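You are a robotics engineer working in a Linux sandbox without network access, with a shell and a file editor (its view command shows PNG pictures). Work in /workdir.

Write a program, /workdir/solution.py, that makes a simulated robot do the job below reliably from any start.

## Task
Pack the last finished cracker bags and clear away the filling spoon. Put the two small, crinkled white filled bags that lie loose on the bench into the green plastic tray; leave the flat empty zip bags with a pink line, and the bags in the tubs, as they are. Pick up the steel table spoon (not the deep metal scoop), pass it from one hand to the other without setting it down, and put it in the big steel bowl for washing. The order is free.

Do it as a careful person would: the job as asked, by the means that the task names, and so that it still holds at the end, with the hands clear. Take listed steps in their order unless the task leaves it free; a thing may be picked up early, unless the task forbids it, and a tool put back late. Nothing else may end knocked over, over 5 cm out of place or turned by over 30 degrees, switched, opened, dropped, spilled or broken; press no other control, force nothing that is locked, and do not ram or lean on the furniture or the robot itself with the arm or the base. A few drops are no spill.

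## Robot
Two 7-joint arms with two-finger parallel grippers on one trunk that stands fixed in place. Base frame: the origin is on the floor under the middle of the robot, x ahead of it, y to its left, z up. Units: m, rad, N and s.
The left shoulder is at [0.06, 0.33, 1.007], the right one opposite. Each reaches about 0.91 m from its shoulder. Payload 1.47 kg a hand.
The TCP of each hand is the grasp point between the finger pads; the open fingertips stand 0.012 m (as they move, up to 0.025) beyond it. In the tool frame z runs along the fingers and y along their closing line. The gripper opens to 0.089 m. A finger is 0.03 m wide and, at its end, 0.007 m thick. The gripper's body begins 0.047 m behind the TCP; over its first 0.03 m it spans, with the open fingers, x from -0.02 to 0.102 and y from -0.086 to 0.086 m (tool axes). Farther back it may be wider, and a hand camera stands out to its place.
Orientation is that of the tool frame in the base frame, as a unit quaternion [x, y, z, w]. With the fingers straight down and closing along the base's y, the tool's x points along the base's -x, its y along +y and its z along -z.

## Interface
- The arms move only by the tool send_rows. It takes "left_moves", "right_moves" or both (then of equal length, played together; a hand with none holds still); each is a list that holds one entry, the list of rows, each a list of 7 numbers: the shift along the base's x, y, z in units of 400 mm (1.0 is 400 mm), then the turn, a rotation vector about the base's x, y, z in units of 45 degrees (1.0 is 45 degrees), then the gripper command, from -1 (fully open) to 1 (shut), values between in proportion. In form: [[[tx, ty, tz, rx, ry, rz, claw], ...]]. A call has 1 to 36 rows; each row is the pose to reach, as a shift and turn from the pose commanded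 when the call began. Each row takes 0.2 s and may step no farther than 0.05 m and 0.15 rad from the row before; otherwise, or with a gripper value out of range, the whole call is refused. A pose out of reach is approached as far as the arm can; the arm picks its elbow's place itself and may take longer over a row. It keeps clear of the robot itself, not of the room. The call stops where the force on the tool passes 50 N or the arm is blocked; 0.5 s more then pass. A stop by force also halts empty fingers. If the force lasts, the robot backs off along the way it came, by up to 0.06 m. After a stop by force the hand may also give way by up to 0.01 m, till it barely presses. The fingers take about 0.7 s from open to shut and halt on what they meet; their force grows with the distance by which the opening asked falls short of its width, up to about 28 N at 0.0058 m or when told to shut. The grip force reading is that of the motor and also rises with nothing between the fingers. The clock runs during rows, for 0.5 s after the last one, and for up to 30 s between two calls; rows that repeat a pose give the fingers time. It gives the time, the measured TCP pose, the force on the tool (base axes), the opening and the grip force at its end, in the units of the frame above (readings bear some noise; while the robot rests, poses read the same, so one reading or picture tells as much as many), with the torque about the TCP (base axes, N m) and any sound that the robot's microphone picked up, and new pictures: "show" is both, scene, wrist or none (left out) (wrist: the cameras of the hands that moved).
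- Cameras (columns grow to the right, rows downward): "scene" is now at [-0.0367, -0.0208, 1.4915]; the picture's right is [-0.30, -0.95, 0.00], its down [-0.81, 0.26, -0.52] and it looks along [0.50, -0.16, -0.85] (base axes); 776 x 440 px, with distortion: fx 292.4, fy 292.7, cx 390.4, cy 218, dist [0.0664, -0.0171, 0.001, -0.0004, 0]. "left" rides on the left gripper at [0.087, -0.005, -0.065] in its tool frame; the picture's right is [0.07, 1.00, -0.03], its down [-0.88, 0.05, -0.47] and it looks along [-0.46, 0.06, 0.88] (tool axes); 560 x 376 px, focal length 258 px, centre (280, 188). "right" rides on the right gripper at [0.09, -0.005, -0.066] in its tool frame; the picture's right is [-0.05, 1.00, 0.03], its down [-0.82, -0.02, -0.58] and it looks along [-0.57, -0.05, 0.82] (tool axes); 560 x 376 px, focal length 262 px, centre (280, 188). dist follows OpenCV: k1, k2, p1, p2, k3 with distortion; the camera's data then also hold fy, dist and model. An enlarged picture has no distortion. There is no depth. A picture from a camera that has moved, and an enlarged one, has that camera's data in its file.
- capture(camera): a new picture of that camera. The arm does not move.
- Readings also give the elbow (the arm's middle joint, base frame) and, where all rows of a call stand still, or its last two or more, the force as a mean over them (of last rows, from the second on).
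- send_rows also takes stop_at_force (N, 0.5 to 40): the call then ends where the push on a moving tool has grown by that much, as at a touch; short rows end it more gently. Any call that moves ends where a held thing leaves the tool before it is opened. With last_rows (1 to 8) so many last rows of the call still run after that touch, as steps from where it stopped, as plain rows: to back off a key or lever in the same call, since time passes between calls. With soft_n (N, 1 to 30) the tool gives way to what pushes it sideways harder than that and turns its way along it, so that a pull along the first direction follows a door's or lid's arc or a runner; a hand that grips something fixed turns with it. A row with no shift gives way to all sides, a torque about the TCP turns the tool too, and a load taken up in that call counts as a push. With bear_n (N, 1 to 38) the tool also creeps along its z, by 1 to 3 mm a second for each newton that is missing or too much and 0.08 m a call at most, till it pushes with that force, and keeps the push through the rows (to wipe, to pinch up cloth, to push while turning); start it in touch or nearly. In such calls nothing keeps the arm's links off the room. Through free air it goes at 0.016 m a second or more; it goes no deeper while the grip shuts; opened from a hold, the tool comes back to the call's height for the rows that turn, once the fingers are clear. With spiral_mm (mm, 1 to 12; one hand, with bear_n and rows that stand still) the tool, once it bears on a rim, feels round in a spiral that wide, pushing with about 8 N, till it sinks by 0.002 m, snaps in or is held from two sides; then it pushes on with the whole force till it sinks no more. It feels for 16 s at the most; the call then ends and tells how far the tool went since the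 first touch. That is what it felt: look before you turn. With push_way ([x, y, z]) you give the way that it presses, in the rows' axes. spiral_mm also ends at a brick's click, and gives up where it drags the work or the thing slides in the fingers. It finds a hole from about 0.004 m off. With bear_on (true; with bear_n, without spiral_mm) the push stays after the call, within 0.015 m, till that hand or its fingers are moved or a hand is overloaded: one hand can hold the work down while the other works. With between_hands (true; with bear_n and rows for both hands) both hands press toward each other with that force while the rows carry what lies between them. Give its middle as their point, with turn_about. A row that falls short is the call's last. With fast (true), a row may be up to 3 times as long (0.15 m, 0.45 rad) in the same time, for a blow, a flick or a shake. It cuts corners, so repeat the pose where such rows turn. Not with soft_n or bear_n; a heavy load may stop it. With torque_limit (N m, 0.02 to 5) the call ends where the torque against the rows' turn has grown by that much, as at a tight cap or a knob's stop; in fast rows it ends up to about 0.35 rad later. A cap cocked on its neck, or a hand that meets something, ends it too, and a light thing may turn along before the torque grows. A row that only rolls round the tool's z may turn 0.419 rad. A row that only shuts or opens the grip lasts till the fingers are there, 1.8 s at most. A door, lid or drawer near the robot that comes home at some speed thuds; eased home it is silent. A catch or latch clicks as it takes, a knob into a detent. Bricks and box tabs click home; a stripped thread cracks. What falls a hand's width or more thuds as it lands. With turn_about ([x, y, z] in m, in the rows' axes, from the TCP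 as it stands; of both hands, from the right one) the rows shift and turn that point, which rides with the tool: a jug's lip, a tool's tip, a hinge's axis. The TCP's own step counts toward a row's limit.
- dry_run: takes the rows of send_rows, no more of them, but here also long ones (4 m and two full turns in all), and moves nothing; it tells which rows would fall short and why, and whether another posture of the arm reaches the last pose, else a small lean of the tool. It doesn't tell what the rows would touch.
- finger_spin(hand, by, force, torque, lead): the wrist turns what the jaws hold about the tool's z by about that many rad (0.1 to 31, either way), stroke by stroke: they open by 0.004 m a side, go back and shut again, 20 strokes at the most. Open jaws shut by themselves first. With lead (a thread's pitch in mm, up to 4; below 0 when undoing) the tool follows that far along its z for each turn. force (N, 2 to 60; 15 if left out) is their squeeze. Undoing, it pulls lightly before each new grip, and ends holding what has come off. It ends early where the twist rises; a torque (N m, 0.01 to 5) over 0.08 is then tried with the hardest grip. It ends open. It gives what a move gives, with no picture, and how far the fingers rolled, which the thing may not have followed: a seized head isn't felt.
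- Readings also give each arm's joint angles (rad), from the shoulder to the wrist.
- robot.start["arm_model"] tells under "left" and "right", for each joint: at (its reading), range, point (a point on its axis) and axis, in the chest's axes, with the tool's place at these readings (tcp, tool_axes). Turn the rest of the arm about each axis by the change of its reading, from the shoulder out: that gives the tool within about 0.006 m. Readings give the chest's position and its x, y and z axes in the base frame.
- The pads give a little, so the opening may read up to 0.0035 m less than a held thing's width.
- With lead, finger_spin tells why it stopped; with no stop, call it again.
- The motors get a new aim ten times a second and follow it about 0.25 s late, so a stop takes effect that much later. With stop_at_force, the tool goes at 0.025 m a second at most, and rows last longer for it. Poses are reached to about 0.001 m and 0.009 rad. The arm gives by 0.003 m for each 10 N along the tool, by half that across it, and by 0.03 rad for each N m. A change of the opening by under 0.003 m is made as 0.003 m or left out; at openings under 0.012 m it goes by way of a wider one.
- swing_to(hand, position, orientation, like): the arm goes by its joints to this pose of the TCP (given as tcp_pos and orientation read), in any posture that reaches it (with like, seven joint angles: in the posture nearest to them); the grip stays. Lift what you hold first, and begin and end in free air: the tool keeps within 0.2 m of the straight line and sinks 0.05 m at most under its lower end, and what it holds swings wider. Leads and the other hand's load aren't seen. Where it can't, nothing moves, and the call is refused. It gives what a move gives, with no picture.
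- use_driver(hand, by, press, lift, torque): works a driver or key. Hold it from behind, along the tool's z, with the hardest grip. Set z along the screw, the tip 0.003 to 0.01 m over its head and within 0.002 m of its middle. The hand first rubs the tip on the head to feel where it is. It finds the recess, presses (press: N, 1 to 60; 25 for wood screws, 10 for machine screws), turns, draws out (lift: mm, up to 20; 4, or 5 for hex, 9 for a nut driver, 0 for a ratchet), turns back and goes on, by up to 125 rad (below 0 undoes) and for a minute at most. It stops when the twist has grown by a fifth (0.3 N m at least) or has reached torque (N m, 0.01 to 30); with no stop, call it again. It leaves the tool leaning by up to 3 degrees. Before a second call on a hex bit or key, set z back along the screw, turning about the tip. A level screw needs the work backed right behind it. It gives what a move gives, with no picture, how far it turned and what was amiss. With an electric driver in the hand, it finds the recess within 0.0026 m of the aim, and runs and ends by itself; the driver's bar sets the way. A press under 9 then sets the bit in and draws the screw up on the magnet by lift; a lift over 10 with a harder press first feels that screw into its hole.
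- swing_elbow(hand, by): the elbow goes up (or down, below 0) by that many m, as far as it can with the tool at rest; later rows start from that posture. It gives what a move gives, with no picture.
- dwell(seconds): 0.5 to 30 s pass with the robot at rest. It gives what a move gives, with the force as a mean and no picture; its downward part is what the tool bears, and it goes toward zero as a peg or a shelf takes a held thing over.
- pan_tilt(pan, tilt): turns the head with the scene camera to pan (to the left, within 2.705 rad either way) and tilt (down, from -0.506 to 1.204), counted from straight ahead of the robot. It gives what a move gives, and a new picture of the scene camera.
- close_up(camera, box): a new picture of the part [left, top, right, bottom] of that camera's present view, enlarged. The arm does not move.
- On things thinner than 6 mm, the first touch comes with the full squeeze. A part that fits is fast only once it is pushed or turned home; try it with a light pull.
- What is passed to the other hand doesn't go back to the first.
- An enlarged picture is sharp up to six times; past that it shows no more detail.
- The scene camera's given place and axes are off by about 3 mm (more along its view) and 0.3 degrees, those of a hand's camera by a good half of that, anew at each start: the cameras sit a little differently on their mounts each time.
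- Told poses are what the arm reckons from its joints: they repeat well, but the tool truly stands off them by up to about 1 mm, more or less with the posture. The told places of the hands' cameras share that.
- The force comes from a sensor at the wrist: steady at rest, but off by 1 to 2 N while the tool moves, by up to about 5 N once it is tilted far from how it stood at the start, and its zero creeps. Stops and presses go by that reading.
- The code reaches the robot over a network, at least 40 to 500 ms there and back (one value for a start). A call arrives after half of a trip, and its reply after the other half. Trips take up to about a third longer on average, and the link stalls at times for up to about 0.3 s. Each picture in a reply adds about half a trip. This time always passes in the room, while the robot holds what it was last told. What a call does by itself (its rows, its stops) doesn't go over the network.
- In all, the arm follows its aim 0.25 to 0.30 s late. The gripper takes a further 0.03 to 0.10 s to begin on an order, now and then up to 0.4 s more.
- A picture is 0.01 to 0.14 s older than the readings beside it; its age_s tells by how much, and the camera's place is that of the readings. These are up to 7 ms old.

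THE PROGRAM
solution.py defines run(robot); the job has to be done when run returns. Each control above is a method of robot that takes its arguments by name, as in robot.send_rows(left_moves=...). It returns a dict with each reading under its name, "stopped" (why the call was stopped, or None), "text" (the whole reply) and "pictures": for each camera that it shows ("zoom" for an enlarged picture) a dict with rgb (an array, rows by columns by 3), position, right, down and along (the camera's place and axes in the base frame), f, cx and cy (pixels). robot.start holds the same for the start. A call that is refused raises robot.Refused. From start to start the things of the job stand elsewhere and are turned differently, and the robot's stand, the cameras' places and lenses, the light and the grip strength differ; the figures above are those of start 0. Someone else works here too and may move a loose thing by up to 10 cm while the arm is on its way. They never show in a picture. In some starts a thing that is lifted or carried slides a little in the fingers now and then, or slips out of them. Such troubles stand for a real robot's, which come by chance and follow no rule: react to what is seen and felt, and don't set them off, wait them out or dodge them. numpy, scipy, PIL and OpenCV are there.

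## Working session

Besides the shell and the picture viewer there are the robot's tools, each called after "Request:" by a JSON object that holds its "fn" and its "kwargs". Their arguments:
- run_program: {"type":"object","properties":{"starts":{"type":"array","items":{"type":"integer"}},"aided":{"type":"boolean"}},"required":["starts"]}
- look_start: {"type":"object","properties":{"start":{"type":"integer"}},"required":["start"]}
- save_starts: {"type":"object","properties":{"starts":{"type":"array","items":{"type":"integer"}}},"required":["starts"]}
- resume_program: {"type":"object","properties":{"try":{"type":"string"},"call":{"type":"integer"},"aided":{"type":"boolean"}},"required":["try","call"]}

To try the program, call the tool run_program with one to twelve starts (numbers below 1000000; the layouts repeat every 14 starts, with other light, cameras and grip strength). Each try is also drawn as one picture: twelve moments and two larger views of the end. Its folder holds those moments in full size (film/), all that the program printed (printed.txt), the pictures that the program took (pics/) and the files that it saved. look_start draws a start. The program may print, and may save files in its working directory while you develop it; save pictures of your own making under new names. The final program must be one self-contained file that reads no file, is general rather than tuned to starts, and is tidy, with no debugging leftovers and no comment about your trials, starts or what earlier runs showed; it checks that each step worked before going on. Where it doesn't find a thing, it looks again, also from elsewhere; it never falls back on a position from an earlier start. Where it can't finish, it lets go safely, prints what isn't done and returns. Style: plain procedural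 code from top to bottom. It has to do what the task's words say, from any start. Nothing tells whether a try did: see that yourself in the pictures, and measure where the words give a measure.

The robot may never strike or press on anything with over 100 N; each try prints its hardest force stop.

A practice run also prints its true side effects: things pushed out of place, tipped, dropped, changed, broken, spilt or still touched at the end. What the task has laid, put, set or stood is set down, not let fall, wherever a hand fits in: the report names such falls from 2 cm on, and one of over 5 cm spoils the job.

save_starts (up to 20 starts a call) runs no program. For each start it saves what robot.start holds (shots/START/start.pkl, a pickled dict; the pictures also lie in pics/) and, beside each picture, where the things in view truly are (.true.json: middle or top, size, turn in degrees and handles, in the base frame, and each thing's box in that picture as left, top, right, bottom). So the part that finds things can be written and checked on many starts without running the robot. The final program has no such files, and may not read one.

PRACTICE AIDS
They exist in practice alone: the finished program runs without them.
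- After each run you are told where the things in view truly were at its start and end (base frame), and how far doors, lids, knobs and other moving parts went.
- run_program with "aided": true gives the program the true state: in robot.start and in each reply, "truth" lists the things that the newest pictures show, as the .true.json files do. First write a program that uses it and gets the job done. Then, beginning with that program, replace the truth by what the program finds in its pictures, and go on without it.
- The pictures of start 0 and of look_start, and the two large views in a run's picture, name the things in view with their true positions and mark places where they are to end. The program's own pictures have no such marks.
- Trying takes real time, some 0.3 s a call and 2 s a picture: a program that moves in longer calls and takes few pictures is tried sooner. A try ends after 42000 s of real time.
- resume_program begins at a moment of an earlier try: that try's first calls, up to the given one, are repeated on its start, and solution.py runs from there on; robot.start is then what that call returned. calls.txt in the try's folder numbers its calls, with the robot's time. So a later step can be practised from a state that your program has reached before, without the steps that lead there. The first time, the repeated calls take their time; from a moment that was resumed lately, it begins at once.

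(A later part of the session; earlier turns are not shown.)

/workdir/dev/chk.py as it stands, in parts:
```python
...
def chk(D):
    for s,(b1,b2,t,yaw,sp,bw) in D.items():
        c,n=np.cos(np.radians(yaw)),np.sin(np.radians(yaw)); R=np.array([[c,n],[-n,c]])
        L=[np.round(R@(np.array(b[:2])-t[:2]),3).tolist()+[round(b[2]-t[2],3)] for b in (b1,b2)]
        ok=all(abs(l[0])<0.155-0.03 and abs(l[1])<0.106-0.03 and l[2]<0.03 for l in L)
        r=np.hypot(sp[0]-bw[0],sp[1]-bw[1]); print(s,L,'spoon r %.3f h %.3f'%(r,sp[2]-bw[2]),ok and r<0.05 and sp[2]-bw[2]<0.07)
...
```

Request:
{"fn": "run_program", "kwargs": {"starts": [90006,90007,90008,90009,90010,90011,90012,90013,90014,90015,90016,90017]}}

```text
start 90006: the program ran to its end; ended at 244 s after 98 calls; force stops 0; side effects: none; picture: runs/035_start90006/film.png
truly, at the start (base frame, m): fresh cracker bag middle [0.439, -0.039, 0.733], turned 15.0 degrees; green tray top [0.894, -0.175, 0.727], turned -1.0 degrees; fresh cracker bag middle [0.545, -0.049, 0.733], turned -91.0 degrees; spoon middle [0.428, -0.177, 0.732], turned -13.0 degrees; mixing bowl top [0.393, 0.162, 0.727], turned -13.0 degrees; mixed cracker bag middle [0.569, 0.117, 0.888], turned -78.0 degrees; mixed cracker bag middle [0.589, 0.184, 0.911], turned -111.0 degrees; mixed cracker bag middle [0.627, 0.092, 0.92], turned 153.0 degrees; mixed cracker bag middle [0.626, 0.124, 0.911], turned -92.0 degrees; mixed cracker bag middle [0.632, 0.182, 0.917], turned -172.0 degrees; mixed cracker bag middle [0.598, 0.153, 0.863], turned -80.0 degrees; mixed cracker bag middle [0.635, 0.13, 0.892], turned 151.0 degrees; mixed cracker bag middle [0.613, 0.055, 0.876], turned -41.0 degrees; mixed cracker bag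 middle [0.581, 0.177, 0.854], turned -124.0 degrees; steel mixing bowl middle [0.393, 0.162, 0.785], turned -13.0 degrees; mixed cracker bag middle [0.677, 0.102, 0.909], turned 2.0 degrees
truly, at the end (base frame, m): fresh cracker bag middle [0.801, -0.223, 0.735]; green tray top [0.894, -0.175, 0.727], turned -1.0 degrees; fresh cracker bag middle [0.836, -0.124, 0.735]; spoon middle [0.376, 0.144, 0.771], turned 47.0 degrees; mixing bowl top [0.393, 0.162, 0.727], turned -13.0 degrees
Trouble: the spoon is not where it seemed to be.

start 90007: the program ran to its end; ended at 258 s after 94 calls; force stops 0; side effects: none; picture: runs/035_start90007/film.png
truly, at the start (base frame, m): fresh cracker bag middle [0.568, 0.039, 0.726], turned 59.0 degrees; fresh cracker bag middle [0.615, -0.069, 0.726], turned 119.0 degrees; spoon middle [0.43, -0.023, 0.725], turned 145.0 degrees; mixing bowl top [0.719, 0.224, 0.72], turned -59.0 degrees
truly, at the end (base frame, m): fresh cracker bag middle [0.845, -0.388, 0.728]; green tray top [0.89, -0.47, 0.72], turned -36.0 degrees; fresh cracker bag middle [0.787, -0.467, 0.729]; spoon middle [0.708, 0.242, 0.764], turned -59.0 degrees; mixing bowl top [0.719, 0.224, 0.72], turned -59.0 degrees

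start 90008: the program ran to its end; ended at 232 s after 95 calls; force stops 0; side effects: none; picture: runs/035_start90008/film.png
truly, at the start (base frame, m): fresh cracker bag middle [0.489, 0.04, 0.724], turned 5.0 degrees; green tray top [0.932, -0.165, 0.718], turned 0.0 degrees; fresh cracker bag middle [0.535, -0.133, 0.724], turned 37.0 degrees; spoon middle [0.362, -0.06, 0.723], turned -118.0 degrees; mixing bowl top [0.404, 0.254, 0.718], turned 177.0 degrees; mixed cracker bag middle [0.601, 0.12, 0.88], turned -76.0 degrees; mixed cracker bag middle [0.62, 0.187, 0.902], turned -110.0 degrees; steel mixing bowl middle [0.404, 0.254, 0.776], turned 177.0 degrees; mixed cracker bag middle [0.658, 0.128, 0.902], turned -90.0 degrees; mixed cracker bag middle [0.66, 0.096, 0.911], turned 154.0 degrees; mixed cracker bag middle [0.612, 0.18, 0.845], turned -123.0 degrees; mixed cracker bag middle [0.63, 0.156, 0.854], turned -79.0 degrees; mixed cracker bag middle [0.662, 0.186, 0.908], turned -171.0 degrees; mixed cracker bag middle [0.647, 0.059, 0.867], turned -40.0 degrees; mixed cracker bag middle [0.613, 0.107, 0.815], turned -83.0 degrees; mixed cracker bag middle [0.653, 0.14, 0.834], turned 177.0 degrees
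truly, at the end (base frame, m): fresh cracker bag middle [0.842, -0.214, 0.727]; green tray top [0.932, -0.165, 0.718], turned 0.0 degrees; fresh cracker bag middle [0.844, -0.117, 0.727]; spoon middle [0.406, 0.268, 0.763], turned -81.0 degrees; mixing bowl top [0.406, 0.248, 0.718], turned 177.0 degrees
truly, parts that move: kitchen scale tare button slides from 0 (shut) to 2 (open) mm: -0 at the start, -0 to -0 on the way, -0 at the end

start 90009: the program ran to its end; ended at 322 s after 132 calls; force stops 0; side effects: none; picture: runs/035_start90009/film.png
truly, at the start (base frame, m): fresh cracker bag middle [0.364, -0.172, 0.737], turned 52.0 degrees; green tray top [0.933, -0.309, 0.731], turned -177.0 degrees; fresh cracker bag middle [0.483, -0.198, 0.737], turned 85.0 degrees; spoon middle [0.352, -0.273, 0.736], turned 9.0 degrees; mixing bowl top [0.347, 0.083, 0.731], turned 99.0 degrees; mixed cracker bag middle [0.536, 0.056, 0.915], turned -115.0 degrees; mixed cracker bag middle [0.511, -0.009, 0.893], turned -81.0 degrees; mixed cracker bag middle [0.569, -0.006, 0.915], turned -95.0 degrees; mixed cracker bag middle [0.568, -0.038, 0.924], turned 150.0 degrees; mixed cracker bag middle [0.578, 0.051, 0.921], turned -176.0 degrees; mixed cracker bag middle [0.543, 0.024, 0.867], turned -83.0 degrees; mixed cracker bag middle [0.527, 0.05, 0.858], turned -128.0 degrees; mixed cracker bag middle [0.579, -0.001, 0.896], turned 148.0 degrees; mixed cracker bag middle [0.552, -0.074, 0.88], turned -45.0 degrees; mixed cracker bag middle [0.565, 0.007, 0.847], turned 173.0 degrees; mixed cracker bag middle [0.598, -0.026, 0.875], turned -117.0 degrees
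truly, at the end (base frame, m): fresh cracker bag middle [0.868, -0.259, 0.74]; green tray top [0.933, -0.309, 0.731], turned -177.0 degrees; fresh cracker bag middle [0.874, -0.361, 0.74]; spoon middle [0.358, 0.11, 0.776], turned -97.0 degrees; mixing bowl top [0.347, 0.083, 0.731], turned 99.0 degrees
truly, parts that move: kitchen scale tare button slides from 0 (shut) to 2 (open) mm: -0 at the start, -0 to -0 on the way, -0 at the end
Trouble: the left hand has no clear way to the spoon.
Trouble: the right hand's move ended early (stopped in row 6 (right hand): the held thing left the tool; the commanded pose is now the measured one).

start 90010: the program ran to its end; ended at 257 s after 92 calls; force stops 0; side effects: none; picture: runs/035_start90010/film.png
truly, at the start (base frame, m): fresh cracker bag middle [0.338, -0.017, 0.733], turned -60.0 degrees; green tray top [0.911, -0.127, 0.727], turned -5.0 degrees; fresh cracker bag middle [0.558, -0.033, 0.733], turned 89.0 degrees; spoon middle [0.42, -0.106, 0.732], turned -180.0 degrees; mixing bowl top [0.393, 0.199, 0.727], turned 4.0 degrees; mixed cracker bag middle [0.593, 0.224, 0.911], turned -111.0 degrees; mixed cracker bag middle [0.573, 0.157, 0.888], turned -77.0 degrees; mixed cracker bag middle [0.631, 0.164, 0.911], turned -91.0 degrees; mixed cracker bag middle [0.631, 0.132, 0.92], turned 154.0 degrees; mixed cracker bag middle [0.635, 0.222, 0.917], turned -172.0 degrees; mixed cracker bag middle [0.585, 0.217, 0.854], turned -124.0 degrees; mixed cracker bag middle [0.602, 0.193, 0.863], turned -79.0 degrees; steel mixing bowl middle [0.393, 0.199, 0.785], turned 4.0 degrees; mixed cracker bag middle [0.618, 0.096, 0.876], turned -41.0 degrees; mixed cracker bag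 middle [0.625, 0.177, 0.843], turned 177.0 degrees; mixed cracker bag middle [0.584, 0.144, 0.824], turned -84.0 degrees
truly, at the end (base frame, m): fresh cracker bag middle [0.856, -0.166, 0.736]; green tray top [0.911, -0.127, 0.727], turned -5.0 degrees; fresh cracker bag middle [0.824, -0.074, 0.736]; spoon middle [0.375, 0.18, 0.771], turned 46.0 degrees; mixing bowl top [0.394, 0.199, 0.727], turned 3.0 degrees; kitchen scale tare button middle [0.509, 0.499, 0.742], slid to -0.0 (shut 0.0, open 0.002); pink bowl middle [0.625, 0.498, 0.783], turned -25.0 degrees
truly, parts that move: kitchen scale tare button slides from 0 (shut) to 2 (open) mm: -0 at the start, -0 to -0 on the way, -0 at the end

start 90011: the program ran to its end; ended at 269 s after 112 calls; force stops 0; side effects: none; picture: runs/035_start90011/film.png
truly, at the start (base frame, m): fresh cracker bag middle [0.368, -0.048, 0.726], turned 135.0 degrees; green tray top [0.893, -0.125, 0.72], turned 0.0 degrees; fresh cracker bag middle [0.524, -0.03, 0.726], turned 90.0 degrees; spoon middle [0.392, -0.13, 0.725], turned 11.0 degrees; mixing bowl top [0.36, 0.207, 0.72], turned -5.0 degrees; mixed cracker bag middle [0.554, 0.228, 0.904], turned -109.0 degrees; mixed cracker bag middle [0.536, 0.161, 0.881], turned -76.0 degrees; mixed cracker bag middle [0.595, 0.137, 0.913], turned 155.0 degrees; mixed cracker bag middle [0.593, 0.169, 0.904], turned -90.0 degrees; mixed cracker bag middle [0.597, 0.227, 0.91], turned -170.0 degrees; mixed cracker bag middle [0.602, 0.175, 0.885], turned 153.0 degrees; mixed cracker bag middle [0.564, 0.197, 0.856], turned -78.0 degrees; mixed cracker bag middle [0.546, 0.221, 0.847], turned -122.0 degrees; mixed cracker bag middle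 [0.622, 0.272, 0.883], turned -166.0 degrees; mixed cracker bag middle [0.644, 0.149, 0.902], turned 4.0 degrees; mixed cracker bag middle [0.682, 0.207, 0.928], turned -1.0 degrees
truly, at the end (base frame, m): fresh cracker bag middle [0.802, -0.174, 0.728]; green tray top [0.893, -0.125, 0.72], turned 0.0 degrees; fresh cracker bag middle [0.834, -0.073, 0.728]; spoon middle [0.381, 0.222, 0.764], turned -142.0 degrees; mixing bowl top [0.359, 0.206, 0.72], turned -4.0 degrees; mixed cracker bag middle [0.554, 0.228, 0.904], turned -109.0 degrees; pink bowl middle [0.611, 0.535, 0.776], turned 60.0 degrees; mixed cracker bag middle [0.597, 0.227, 0.91], turned -170.0 degrees
Trouble: the right hand's move ended early (stopped in row 6 (right hand): the held thing left the tool; the commanded pose is now the measured one).

start 90012: the program ran to its end; ended at 245 s after 94 calls; force stops 0; side effects: none; picture: runs/035_start90012/film.png
truly, at the start (base frame, m): fresh cracker bag middle [0.417, -0.203, 0.721], turned 17.0 degrees; green tray top [0.907, -0.269, 0.715], turned 176.0 degrees; fresh cracker bag middle [0.53, -0.255, 0.721], turned -90.0 degrees; spoon middle [0.33, -0.133, 0.72], turned -91.0 degrees; mixing bowl top [0.426, 0.15, 0.715], turned -7.0 degrees; mixed cracker bag middle [0.591, 0.055, 0.877], turned -83.0 degrees; mixed cracker bag middle [0.618, 0.12, 0.9], turned -117.0 degrees; mixed cracker bag middle [0.647, 0.024, 0.909], turned 147.0 degrees; steel mixing bowl middle [0.426, 0.15, 0.774], turned -7.0 degrees; mixed cracker bag middle [0.649, 0.056, 0.899], turned -97.0 degrees; mixed cracker bag middle [0.629, -0.011, 0.864], turned -47.0 degrees; mixed cracker bag middle [0.692, -0.03, 0.891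], turned 54.0 degrees; mixed cracker bag middle [0.624, 0.088, 0.851], turned -85.0 degrees; mixed cracker bag middle [0.66, 0.113, 0.905], turned -178.0 degrees; mixed cracker bag middle [0.609, 0.114, 0.842], turned -130.0 degrees; mixed cracker bag middle [0.659, 0.061, 0.88], turned 145.0 degrees
truly, at the end (base frame, m): fresh cracker bag middle [0.816, -0.213, 0.724]; green tray top [0.907, -0.269, 0.715], turned 176.0 degrees; fresh cracker bag middle [0.822, -0.308, 0.724]; spoon middle [0.433, 0.175, 0.76], turned -108.0 degrees; mixing bowl top [0.425, 0.149, 0.715], turned -7.0 degrees
truly, parts that move: kitchen scale tare button slides from 0 (shut) to 2 (open) mm: -0 at the start, -0 to -0 on the way, -0 at the end

start 90013: the program ran to its end; ended at 289 s after 110 calls; force stops 0; side effects: none; picture: runs/035_start90013/film.png
truly, at the start (base frame, m): fresh cracker bag middle [0.487, 0.094, 0.721], turned 61.0 degrees; green tray top [0.885, -0.372, 0.715], turned -34.0 degrees; fresh cracker bag middle [0.611, 0.022, 0.721], turned -127.0 degrees; spoon middle [0.445, 0.01, 0.72], turned -24.0 degrees; mixing bowl top [0.653, 0.285, 0.715], turned -38.0 degrees; mixed cracker bag middle [0.739, 0.119, 0.877], turned -118.0 degrees; mixed cracker bag middle [0.733, 0.043, 0.864], turned -81.0 degrees
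truly, at the end (base frame, m): fresh cracker bag middle [0.874, -0.298, 0.724]; green tray top [0.885, -0.372, 0.715], turned -34.0 degrees; fresh cracker bag middle [0.817, -0.377, 0.724]; spoon middle [0.64, 0.307, 0.759], turned -58.0 degrees; mixing bowl top [0.654, 0.284, 0.715], turned -38.0 degrees
Trouble: the right hand doesn't have the spoon by its neck.

start 90014: the program ran to its end; ended at 255 s after 92 calls; force stops 0; side effects: none; picture: runs/035_start90014/film.png
truly, at the start (base frame, m): fresh cracker bag middle [0.446, 0.128, 0.735], turned 64.0 degrees; green tray top [0.799, -0.337, 0.729], turned -40.0 degrees; fresh cracker bag middle [0.514, -0.15, 0.735], turned 143.0 degrees; spoon middle [0.354, 0.008, 0.734], turned 117.0 degrees; mixing bowl top [0.65, 0.266, 0.729], turned -42.0 degrees
truly, at the end (base frame, m): fresh cracker bag middle [0.766, -0.377, 0.737]; green tray top [0.799, -0.337, 0.729], turned -40.0 degrees; fresh cracker bag middle [0.762, -0.249, 0.737]; spoon middle [0.645, 0.274, 0.774], turned -60.0 degrees; mixing bowl top [0.652, 0.264, 0.729], turned -44.0 degrees

start 90015: the program ran to its end; ended at 282 s after 102 calls; force stops 0; side effects: none; picture: runs/035_start90015/film.png
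truly, at the start (base frame, m): fresh cracker bag middle [0.382, -0.052, 0.721], turned 66.0 degrees; green tray top [0.878, -0.164, 0.715], turned 3.0 degrees; fresh cracker bag middle [0.528, -0.058, 0.721], turned -88.0 degrees; spoon middle [0.394, -0.193, 0.72], turned -14.0 degrees; mixing bowl top [0.355, 0.149, 0.715], turned -8.0 degrees; mixed cracker bag middle [0.55, 0.173, 0.899], turned -107.0 degrees; mixed cracker bag middle [0.534, 0.105, 0.877], turned -74.0 degrees; mixed cracker bag middle [0.591, 0.116, 0.899], turned -88.0 degrees; mixed cracker bag middle [0.594, 0.083, 0.909], turned 157.0 degrees; mixed cracker bag middle [0.592, 0.173, 0.905], turned -168.0 degrees; mixed cracker bag middle [0.542, 0.166, 0.842], turned -120.0 degrees; mixed cracker bag middle [0.561, 0.142, 0.851], turned -76.0 degrees; steel mixing bowl middle [0.355, 0.149, 0.774], turned -8.0 degrees; mixed cracker bag middle [0.582, 0.046, 0.864], turned -37.0 degrees; mixed cracker bag middle [0.585, 0.128, 0.832], turned -180.0 degrees; mixed cracker bag middle [0.616, 0.22, 0.878], turned -164.0 degrees
truly, at the end (base frame, m): fresh cracker bag middle [0.82, -0.221, 0.724]; green tray top [0.878, -0.164, 0.715], turned 3.0 degrees; fresh cracker bag middle [0.785, -0.121, 0.724]; spoon middle [0.342, 0.138, 0.761], turned 41.0 degrees; mixing bowl top [0.356, 0.15, 0.715], turned -9.0 degrees
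Trouble: the spoon is not where it seemed to be.

start 90016: the program ran to its end; ended at 338 s after 126 calls; force stops 0; side effects: none; picture: runs/035_start90016/film.png
truly, at the start (base frame, m): fresh cracker bag middle [0.228, 0.648, 0.739], turned 93.0 degrees; green tray top [0.581, 0.376, 0.733], turned -41.0 degrees; fresh cracker bag middle [0.368, 0.693, 0.739], turned 72.0 degrees; spoon middle [0.178, 0.83, 0.738], turned 47.0 degrees
truly, at the end (base frame, m): fresh cracker bag middle [0.55, 0.337, 0.741]; green tray top [0.581, 0.376, 0.733], turned -41.0 degrees; fresh cracker bag middle [0.613, 0.406, 0.742]; spoon middle [0.456, 0.974, 0.778], turned 137.0 degrees; mixing bowl top [0.44, 0.986, 0.733], turned -24.0 degrees; mixed cracker bag middle [0.552, 0.681, 0.909], turned 20.0 degrees; mixed cracker bag middle [0.563, 0.663, 0.87], turned 157.0 degrees; mixed cracker bag middle [0.544, 0.751, 0.927], turned 114.0 degrees; mixed cracker bag middle [0.511, 0.732, 0.882], turned -81.0 degrees; mixed cracker bag middle [0.589, 0.728, 0.916], turned -37.0 degrees; mixed cracker bag middle [0.632, 0.656, 0.913], turned 19.0 degrees; mixed cracker bag middle [0.619, 0.705, 0.926], turned 103.0 degrees; mixed cracker bag middle [0.564, 0.777, 0.917], turned -131.0 degrees; mixed cracker bag middle [0.516, 0.808, 0.895], turned -117.0 degrees; mixed cracker bag middle [0.582, 0.707, 0.844], turned 41.0 degrees; mixed cracker bag middle [0.656, 0.747, 0.941], turned -42.0 degrees
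Trouble: the left hand doesn't have the spoon by its neck.

start 90017: the program ran to its end; ended at 329 s after 116 calls; force stops 0; side effects: none; picture: runs/035_start90017/film.png
truly, at the start (base frame, m): fresh cracker bag middle [0.446, 0.579, 0.74], turned -47.0 degrees; green tray top [0.705, 0.205, 0.734], turned -39.0 degrees; fresh cracker bag middle [0.488, 0.469, 0.74], turned -45.0 degrees; spoon middle [0.286, 0.53, 0.738], turned 45.0 degrees; mixed cracker bag middle [0.667, 0.509, 0.91], turned 21.0 degrees; mixed cracker bag middle [0.624, 0.559, 0.883], turned -79.0 degrees; mixed cracker bag middle [0.657, 0.579, 0.927], turned 115.0 degrees; mixed cracker bag middle [0.679, 0.492, 0.87], turned 159.0 degrees
truly, at the end (base frame, m): fresh cracker bag middle [0.676, 0.17, 0.742]; green tray top [0.705, 0.205, 0.734], turned -39.0 degrees; fresh cracker bag middle [0.74, 0.242, 0.742]; spoon middle [0.563, 0.782, 0.779], turned 102.0 degrees; mixing bowl top [0.545, 0.807, 0.734], turned -50.0 degrees; mixed cracker bag middle [0.657, 0.579, 0.927], turned 115.0 degrees; mixed cracker bag middle [0.624, 0.559, 0.883], turned -79.0 degrees; mixed cracker bag middle [0.627, 0.635, 0.895], turned -115.0 degrees; mixed cracker bag middle [0.667, 0.509, 0.91], turned 21.0 degrees; mixed cracker bag middle [0.677, 0.605, 0.918], turned -130.0 degrees; mixed cracker bag middle [0.703, 0.557, 0.916], turned -36.0 degrees; mixed cracker bag middle [0.633, 0.546, 0.832], turned -63.0 degrees; mixed cracker bag middle [0.679, 0.492, 0.87], turned 159.0 degrees; mixed cracker bag middle [0.628, 0.618, 0.83], turned -122.0 degrees; mixed cracker bag middle [0.684, 0.675, 0.918], turned -149.0 degrees; mixed cracker bag middle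 [0.672, 0.645, 0.87], turned -118.0 degrees
Trouble: the spoon is not where it seemed to be.
```

```bash
cd /workdir/dev && cat chk.py && python3 - <<'E'
from chk import chk
chk({
90006:([0.801,-0.223,0.735],[0.836,-0.124,0.735],[0.894,-0.175,0.727],-1,[0.376,0.144,0.771],[0.393,0.162,0.727]),
90007:([0.845,-0.388,0.728],[0.787,-0.467,0.729],[0.89,-0.47,0.72],-36,[0.708,0.242,0.764],[0.719,0.224,0.72]),
90008:([0.842,-0.214,0.727],[0.844,-0.117,0.727],[0.932,-0.165,0.718],0,[0.406,0.268,0.763],[0.406,0.248,0.718]),
90009:([0.868,-0.259,0.74],[0.874,-0.361,0.74],[0.933,-0.309,0.731],-177,[0.358,0.11,0.776],[0.347,0.083,0.731]),
90010:([0.856,-0.166,0.736],[0.824,-0.074,0.736],[0.911,-0.127,0.727],-5,[0.375,0.18,0.771],[0.394,0.199,0.727]),
90011:([0.802,-0.174,0.728],[0.834,-0.073,0.728],[0.893,-0.125,0.72],0,[0.381,0.222,0.764],[0.359,0.206,0.72]),
90012:([0.816,-0.213,0.724],[0.822,-0.308,0.724],[0.907,-0.269,0.715],176,[0.433,0.175,0.76],[0.425,0.149,0.715]),
90013:([0.874,-0.298,0.724],[0.817,-0.377,0.724],[0.885,-0.372,0.715],-34,[0.64,0.307,0.759],[0.654,0.284,0.715]),
90014:([0.766,-0.377,0.737],[0.762,-0.249,0.737],[0.799,-0.337,0.729],-40,[0.645,0.274,0.774],[0.652,0.264,0.729]),
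90015:([0.82,-0.221,0.724],[0.785,-0.121,0.724],[0.878,-0.164,0.715],3,[0.342,0.138,0.761],[0.356,0.15,0.715]),
90016:([0.55,0.337,0.741],[0.613,0.406,0.742],[0.581,0.376,0.733],-41,[0.456,0.974,0.778],[0.44,0.986,0.733]),
90017:([0.676,0.17,0.742],[0.74,0.242,0.742],[0.705,0.205,0.734],-39,[0.563,0.782,0.779],[0.545,0.807,0.734]),
})
E
cat ../runs/035_start90009/calls.txt | sed -n 50,135p | cut -c1-200
```

```text
import numpy as np
def chk(D):
    for s,(b1,b2,t,yaw,sp,bw) in D.items():
        c,n=np.cos(np.radians(yaw)),np.sin(np.radians(yaw)); R=np.array([[c,n],[-n,c]])
        L=[np.round(R@(np.array(b[:2])-t[:2]),3).tolist()+[round(b[2]-t[2],3)] for b in (b1,b2)]
        ok=all(abs(l[0])<0.155-0.03 and abs(l[1])<0.106-0.03 and l[2]<0.03 for l in L)
        r=np.hypot(sp[0]-bw[0],sp[1]-bw[1]); print(s,L,'spoon r %.3f h %.3f'%(r,sp[2]-bw[2]),ok and r<0.05 and sp[2]-bw[2]<0.07)
if __name__=='__main__': chk({
200:([0.848,-0.168,0.736],[0.825,-0.074,0.736],[0.911,-0.127,0.727],-5,[0.387,0.194,0.772],[0.398,0.203,0.727]),
201:([0.803,-0.175,0.728],[0.836,-0.077,0.728],[0.893,-0.125,0.72],0,[0.366,0.226,0.766],[0.36,0.205,0.72]),
202:([0.814,-0.308,0.724],[0.819,-0.219,0.724],[0.907,-0.269,0.715],176,[0.433,0.166,0.761],[0.425,0.149,0.715]),
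203:([0.81,-0.381,0.724],[0.861,-0.309,0.724],[0.885,-0.372,0.715],-34,[0.643,0.302,0.76],[0.654,0.284,0.715]),
204:([0.756,-0.242,0.737],[0.766,-0.378,0.737],[0.799,-0.337,0.729],-40,[0.648,0.282,0.773],[0.65,0.266,0.729]),
205:([0.791,-0.213,0.724],[0.793,-0.113,0.724],[0.878,-0.164,0.715],3,[0.369,0.159,0.762],[0.354,0.145,0.715]),
206:([0.613,0.408,0.742],[0.552,0.34,0.742],[0.581,0.376,0.733],-41,[0.451,0.962,0.779],[0.438,0.977,0.733]),
207:([0.679,0.17,0.742],[0.739,0.241,0.742],[0.705,0.205,0.734],-39,[0.562,0.78,0.779],[0.55,0.805,0.734]),
208:([0.803,-0.144,0.726],[0.77,-0.051,0.726],[0.862,-0.097,0.717],3,[0.344,0.241,0.762],[0.332,0.217,0.717]),
209:([0.85,-0.374,0.727],[0.883,-0.28,0.726],[0.928,-0.373,0.717],142,[0.791,0.312,0.762],[0.802,0.296,0.717]),
210:([0.8,-0.225,0.736],[0.833,-0.127,0.735],[0.894,-0.175,0.727],-1,[0.393,0.146,0.772],[0.392,0.164,0.727]),
211:([0.866,-0.396,0.728],[0.785,-0.462,0.729],[0.89,-0.469,0.72],-36,[0.717,0.232,0.764],[0.721,0.221,0.72])})
90006 [[-0.092, -0.05, 0.008], [-0.059, 0.05, 0.008]] spoon r 0.025 h 0.044 True
90007 [[-0.085, 0.04, 0.008], [-0.085, -0.058, 0.009]] spoon r 0.021 h 0.044 True
90008 [[-0.09, -0.049, 0.009], [-0.088, 0.048, 0.009]] spoon r 0.020 h 0.045 True
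90009 [[0.062, -0.053, 0.009], [0.062, 0.049, 0.009]] spoon r 0.029 h 0.045 True
90010 [[-0.051, -0.044, 0.009], [-0.091, 0.045, 0.009]] spoon r 0.027 h 0.044 True
90011 [[-0.091, -0.049, 0.008], [-0.059, 0.052, 0.008]] spoon r 0.027 h 0.044 True
90012 [[0.095, -0.05, 0.009], [0.082, 0.045, 0.009]] spoon r 0.027 h 0.045 True
90013 [[-0.05, 0.055, 0.009], [-0.054, -0.042, 0.009]] spoon r 0.027 h 0.044 True
90014 [[0.0, -0.052, 0.008], [-0.085, 0.044, 0.008]] spoon r 0.012 h 0.045 True
90015 [[-0.061, -0.054, 0.009], [-0.091, 0.048, 0.009]] spoon r 0.018 h 0.046 True
90016 [[0.002, -0.05, 0.008], [0.004, 0.044, 0.009]] spoon r 0.020 h 0.045 True
90017 [[-0.001, -0.045, 0.008], [0.004, 0.051, 0.008]] spoon r 0.031 h 0.045 True
50 134.1 s send_rows
51 134.3 s capture
52 138.0 s send_rows
53 138.1 s capture
54 141.7 s send_rows
55 143.2 s send_rows
56 147.3 s send_rows
57 148.8 s send_rows
58 151.3 s send_rows
59 152.6 s send_rows
60 154.5 s send_rows
61 154.7 s capture
62 159.9 s send_rows
63 160.0 s capture
64 163.4 s send_rows
65 167.0 s send_rows
66 167.1 s capture
67 169.8 s send_rows
68 170.0 s capture
69 172.7 s send_rows
70 175.9 s send_rows
71 176.8 s send_rows
72 178.3 s send_rows
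73 178.6 s capture
74 180.8 s send_rows
75 182.7 s send_rows
76 186.5 s send_rows
77 186.6 s capture
78 195.2 s send_rows
79 196.2 s send_rows
80 203.1 s send_rows
81 204.3 s send_rows
82 206.0 s send_rows
83 210.8 s send_rows
84 210.9 s capture
85 213.9 s send_rows
86 218.6 s send_rows
87 218.8 s capture
88 221.4 s send_rows
89 221.6 s capture
90 224.2 s send_rows
91 227.4 s send_rows
92 228.3 s send_rows
93 229.8 s send_rows
94 229.9 s capture
95 231.9 s send_rows
96 233.8 s send_rows
97 235.3 s send_rows
98 237.0 s send_rows
99 240.4 s send_rows
100 240.7 s capture
101 243.9 s send_rows
102 247.2 s send_rows
103 247.4 s capture
104 250.0 s send_rows
105 250.1 s capture
106 252.8 s send_rows
107 256.0 s send_rows
108 257.0 s send_rows
109 258.4 s send_rows
110 258.6 s capture
111 260.8 s send_rows
112 261.9 s send_rows
113 268.9 s send_rows
114 269.1 s capture
115 274.8 s send_rows
116 276.5 s swing_to
117 280.0 s send_rows
118 281.5 s send_rows
119 283.0 s send_rows
120 284.9 s send_rows
121 287.9 s send_rows
122 290.3 s swing_to
123 298.0 s send_rows
124 298.2 s capture
125 300.9 s send_rows
126 308.8 s send_rows
127 310.0 s send_rows
128 311.7 s send_rows
129 316.0 s send_rows
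130 316.1 s capture
131 319.6 s send_rows
132 321.7 s swing_to
```

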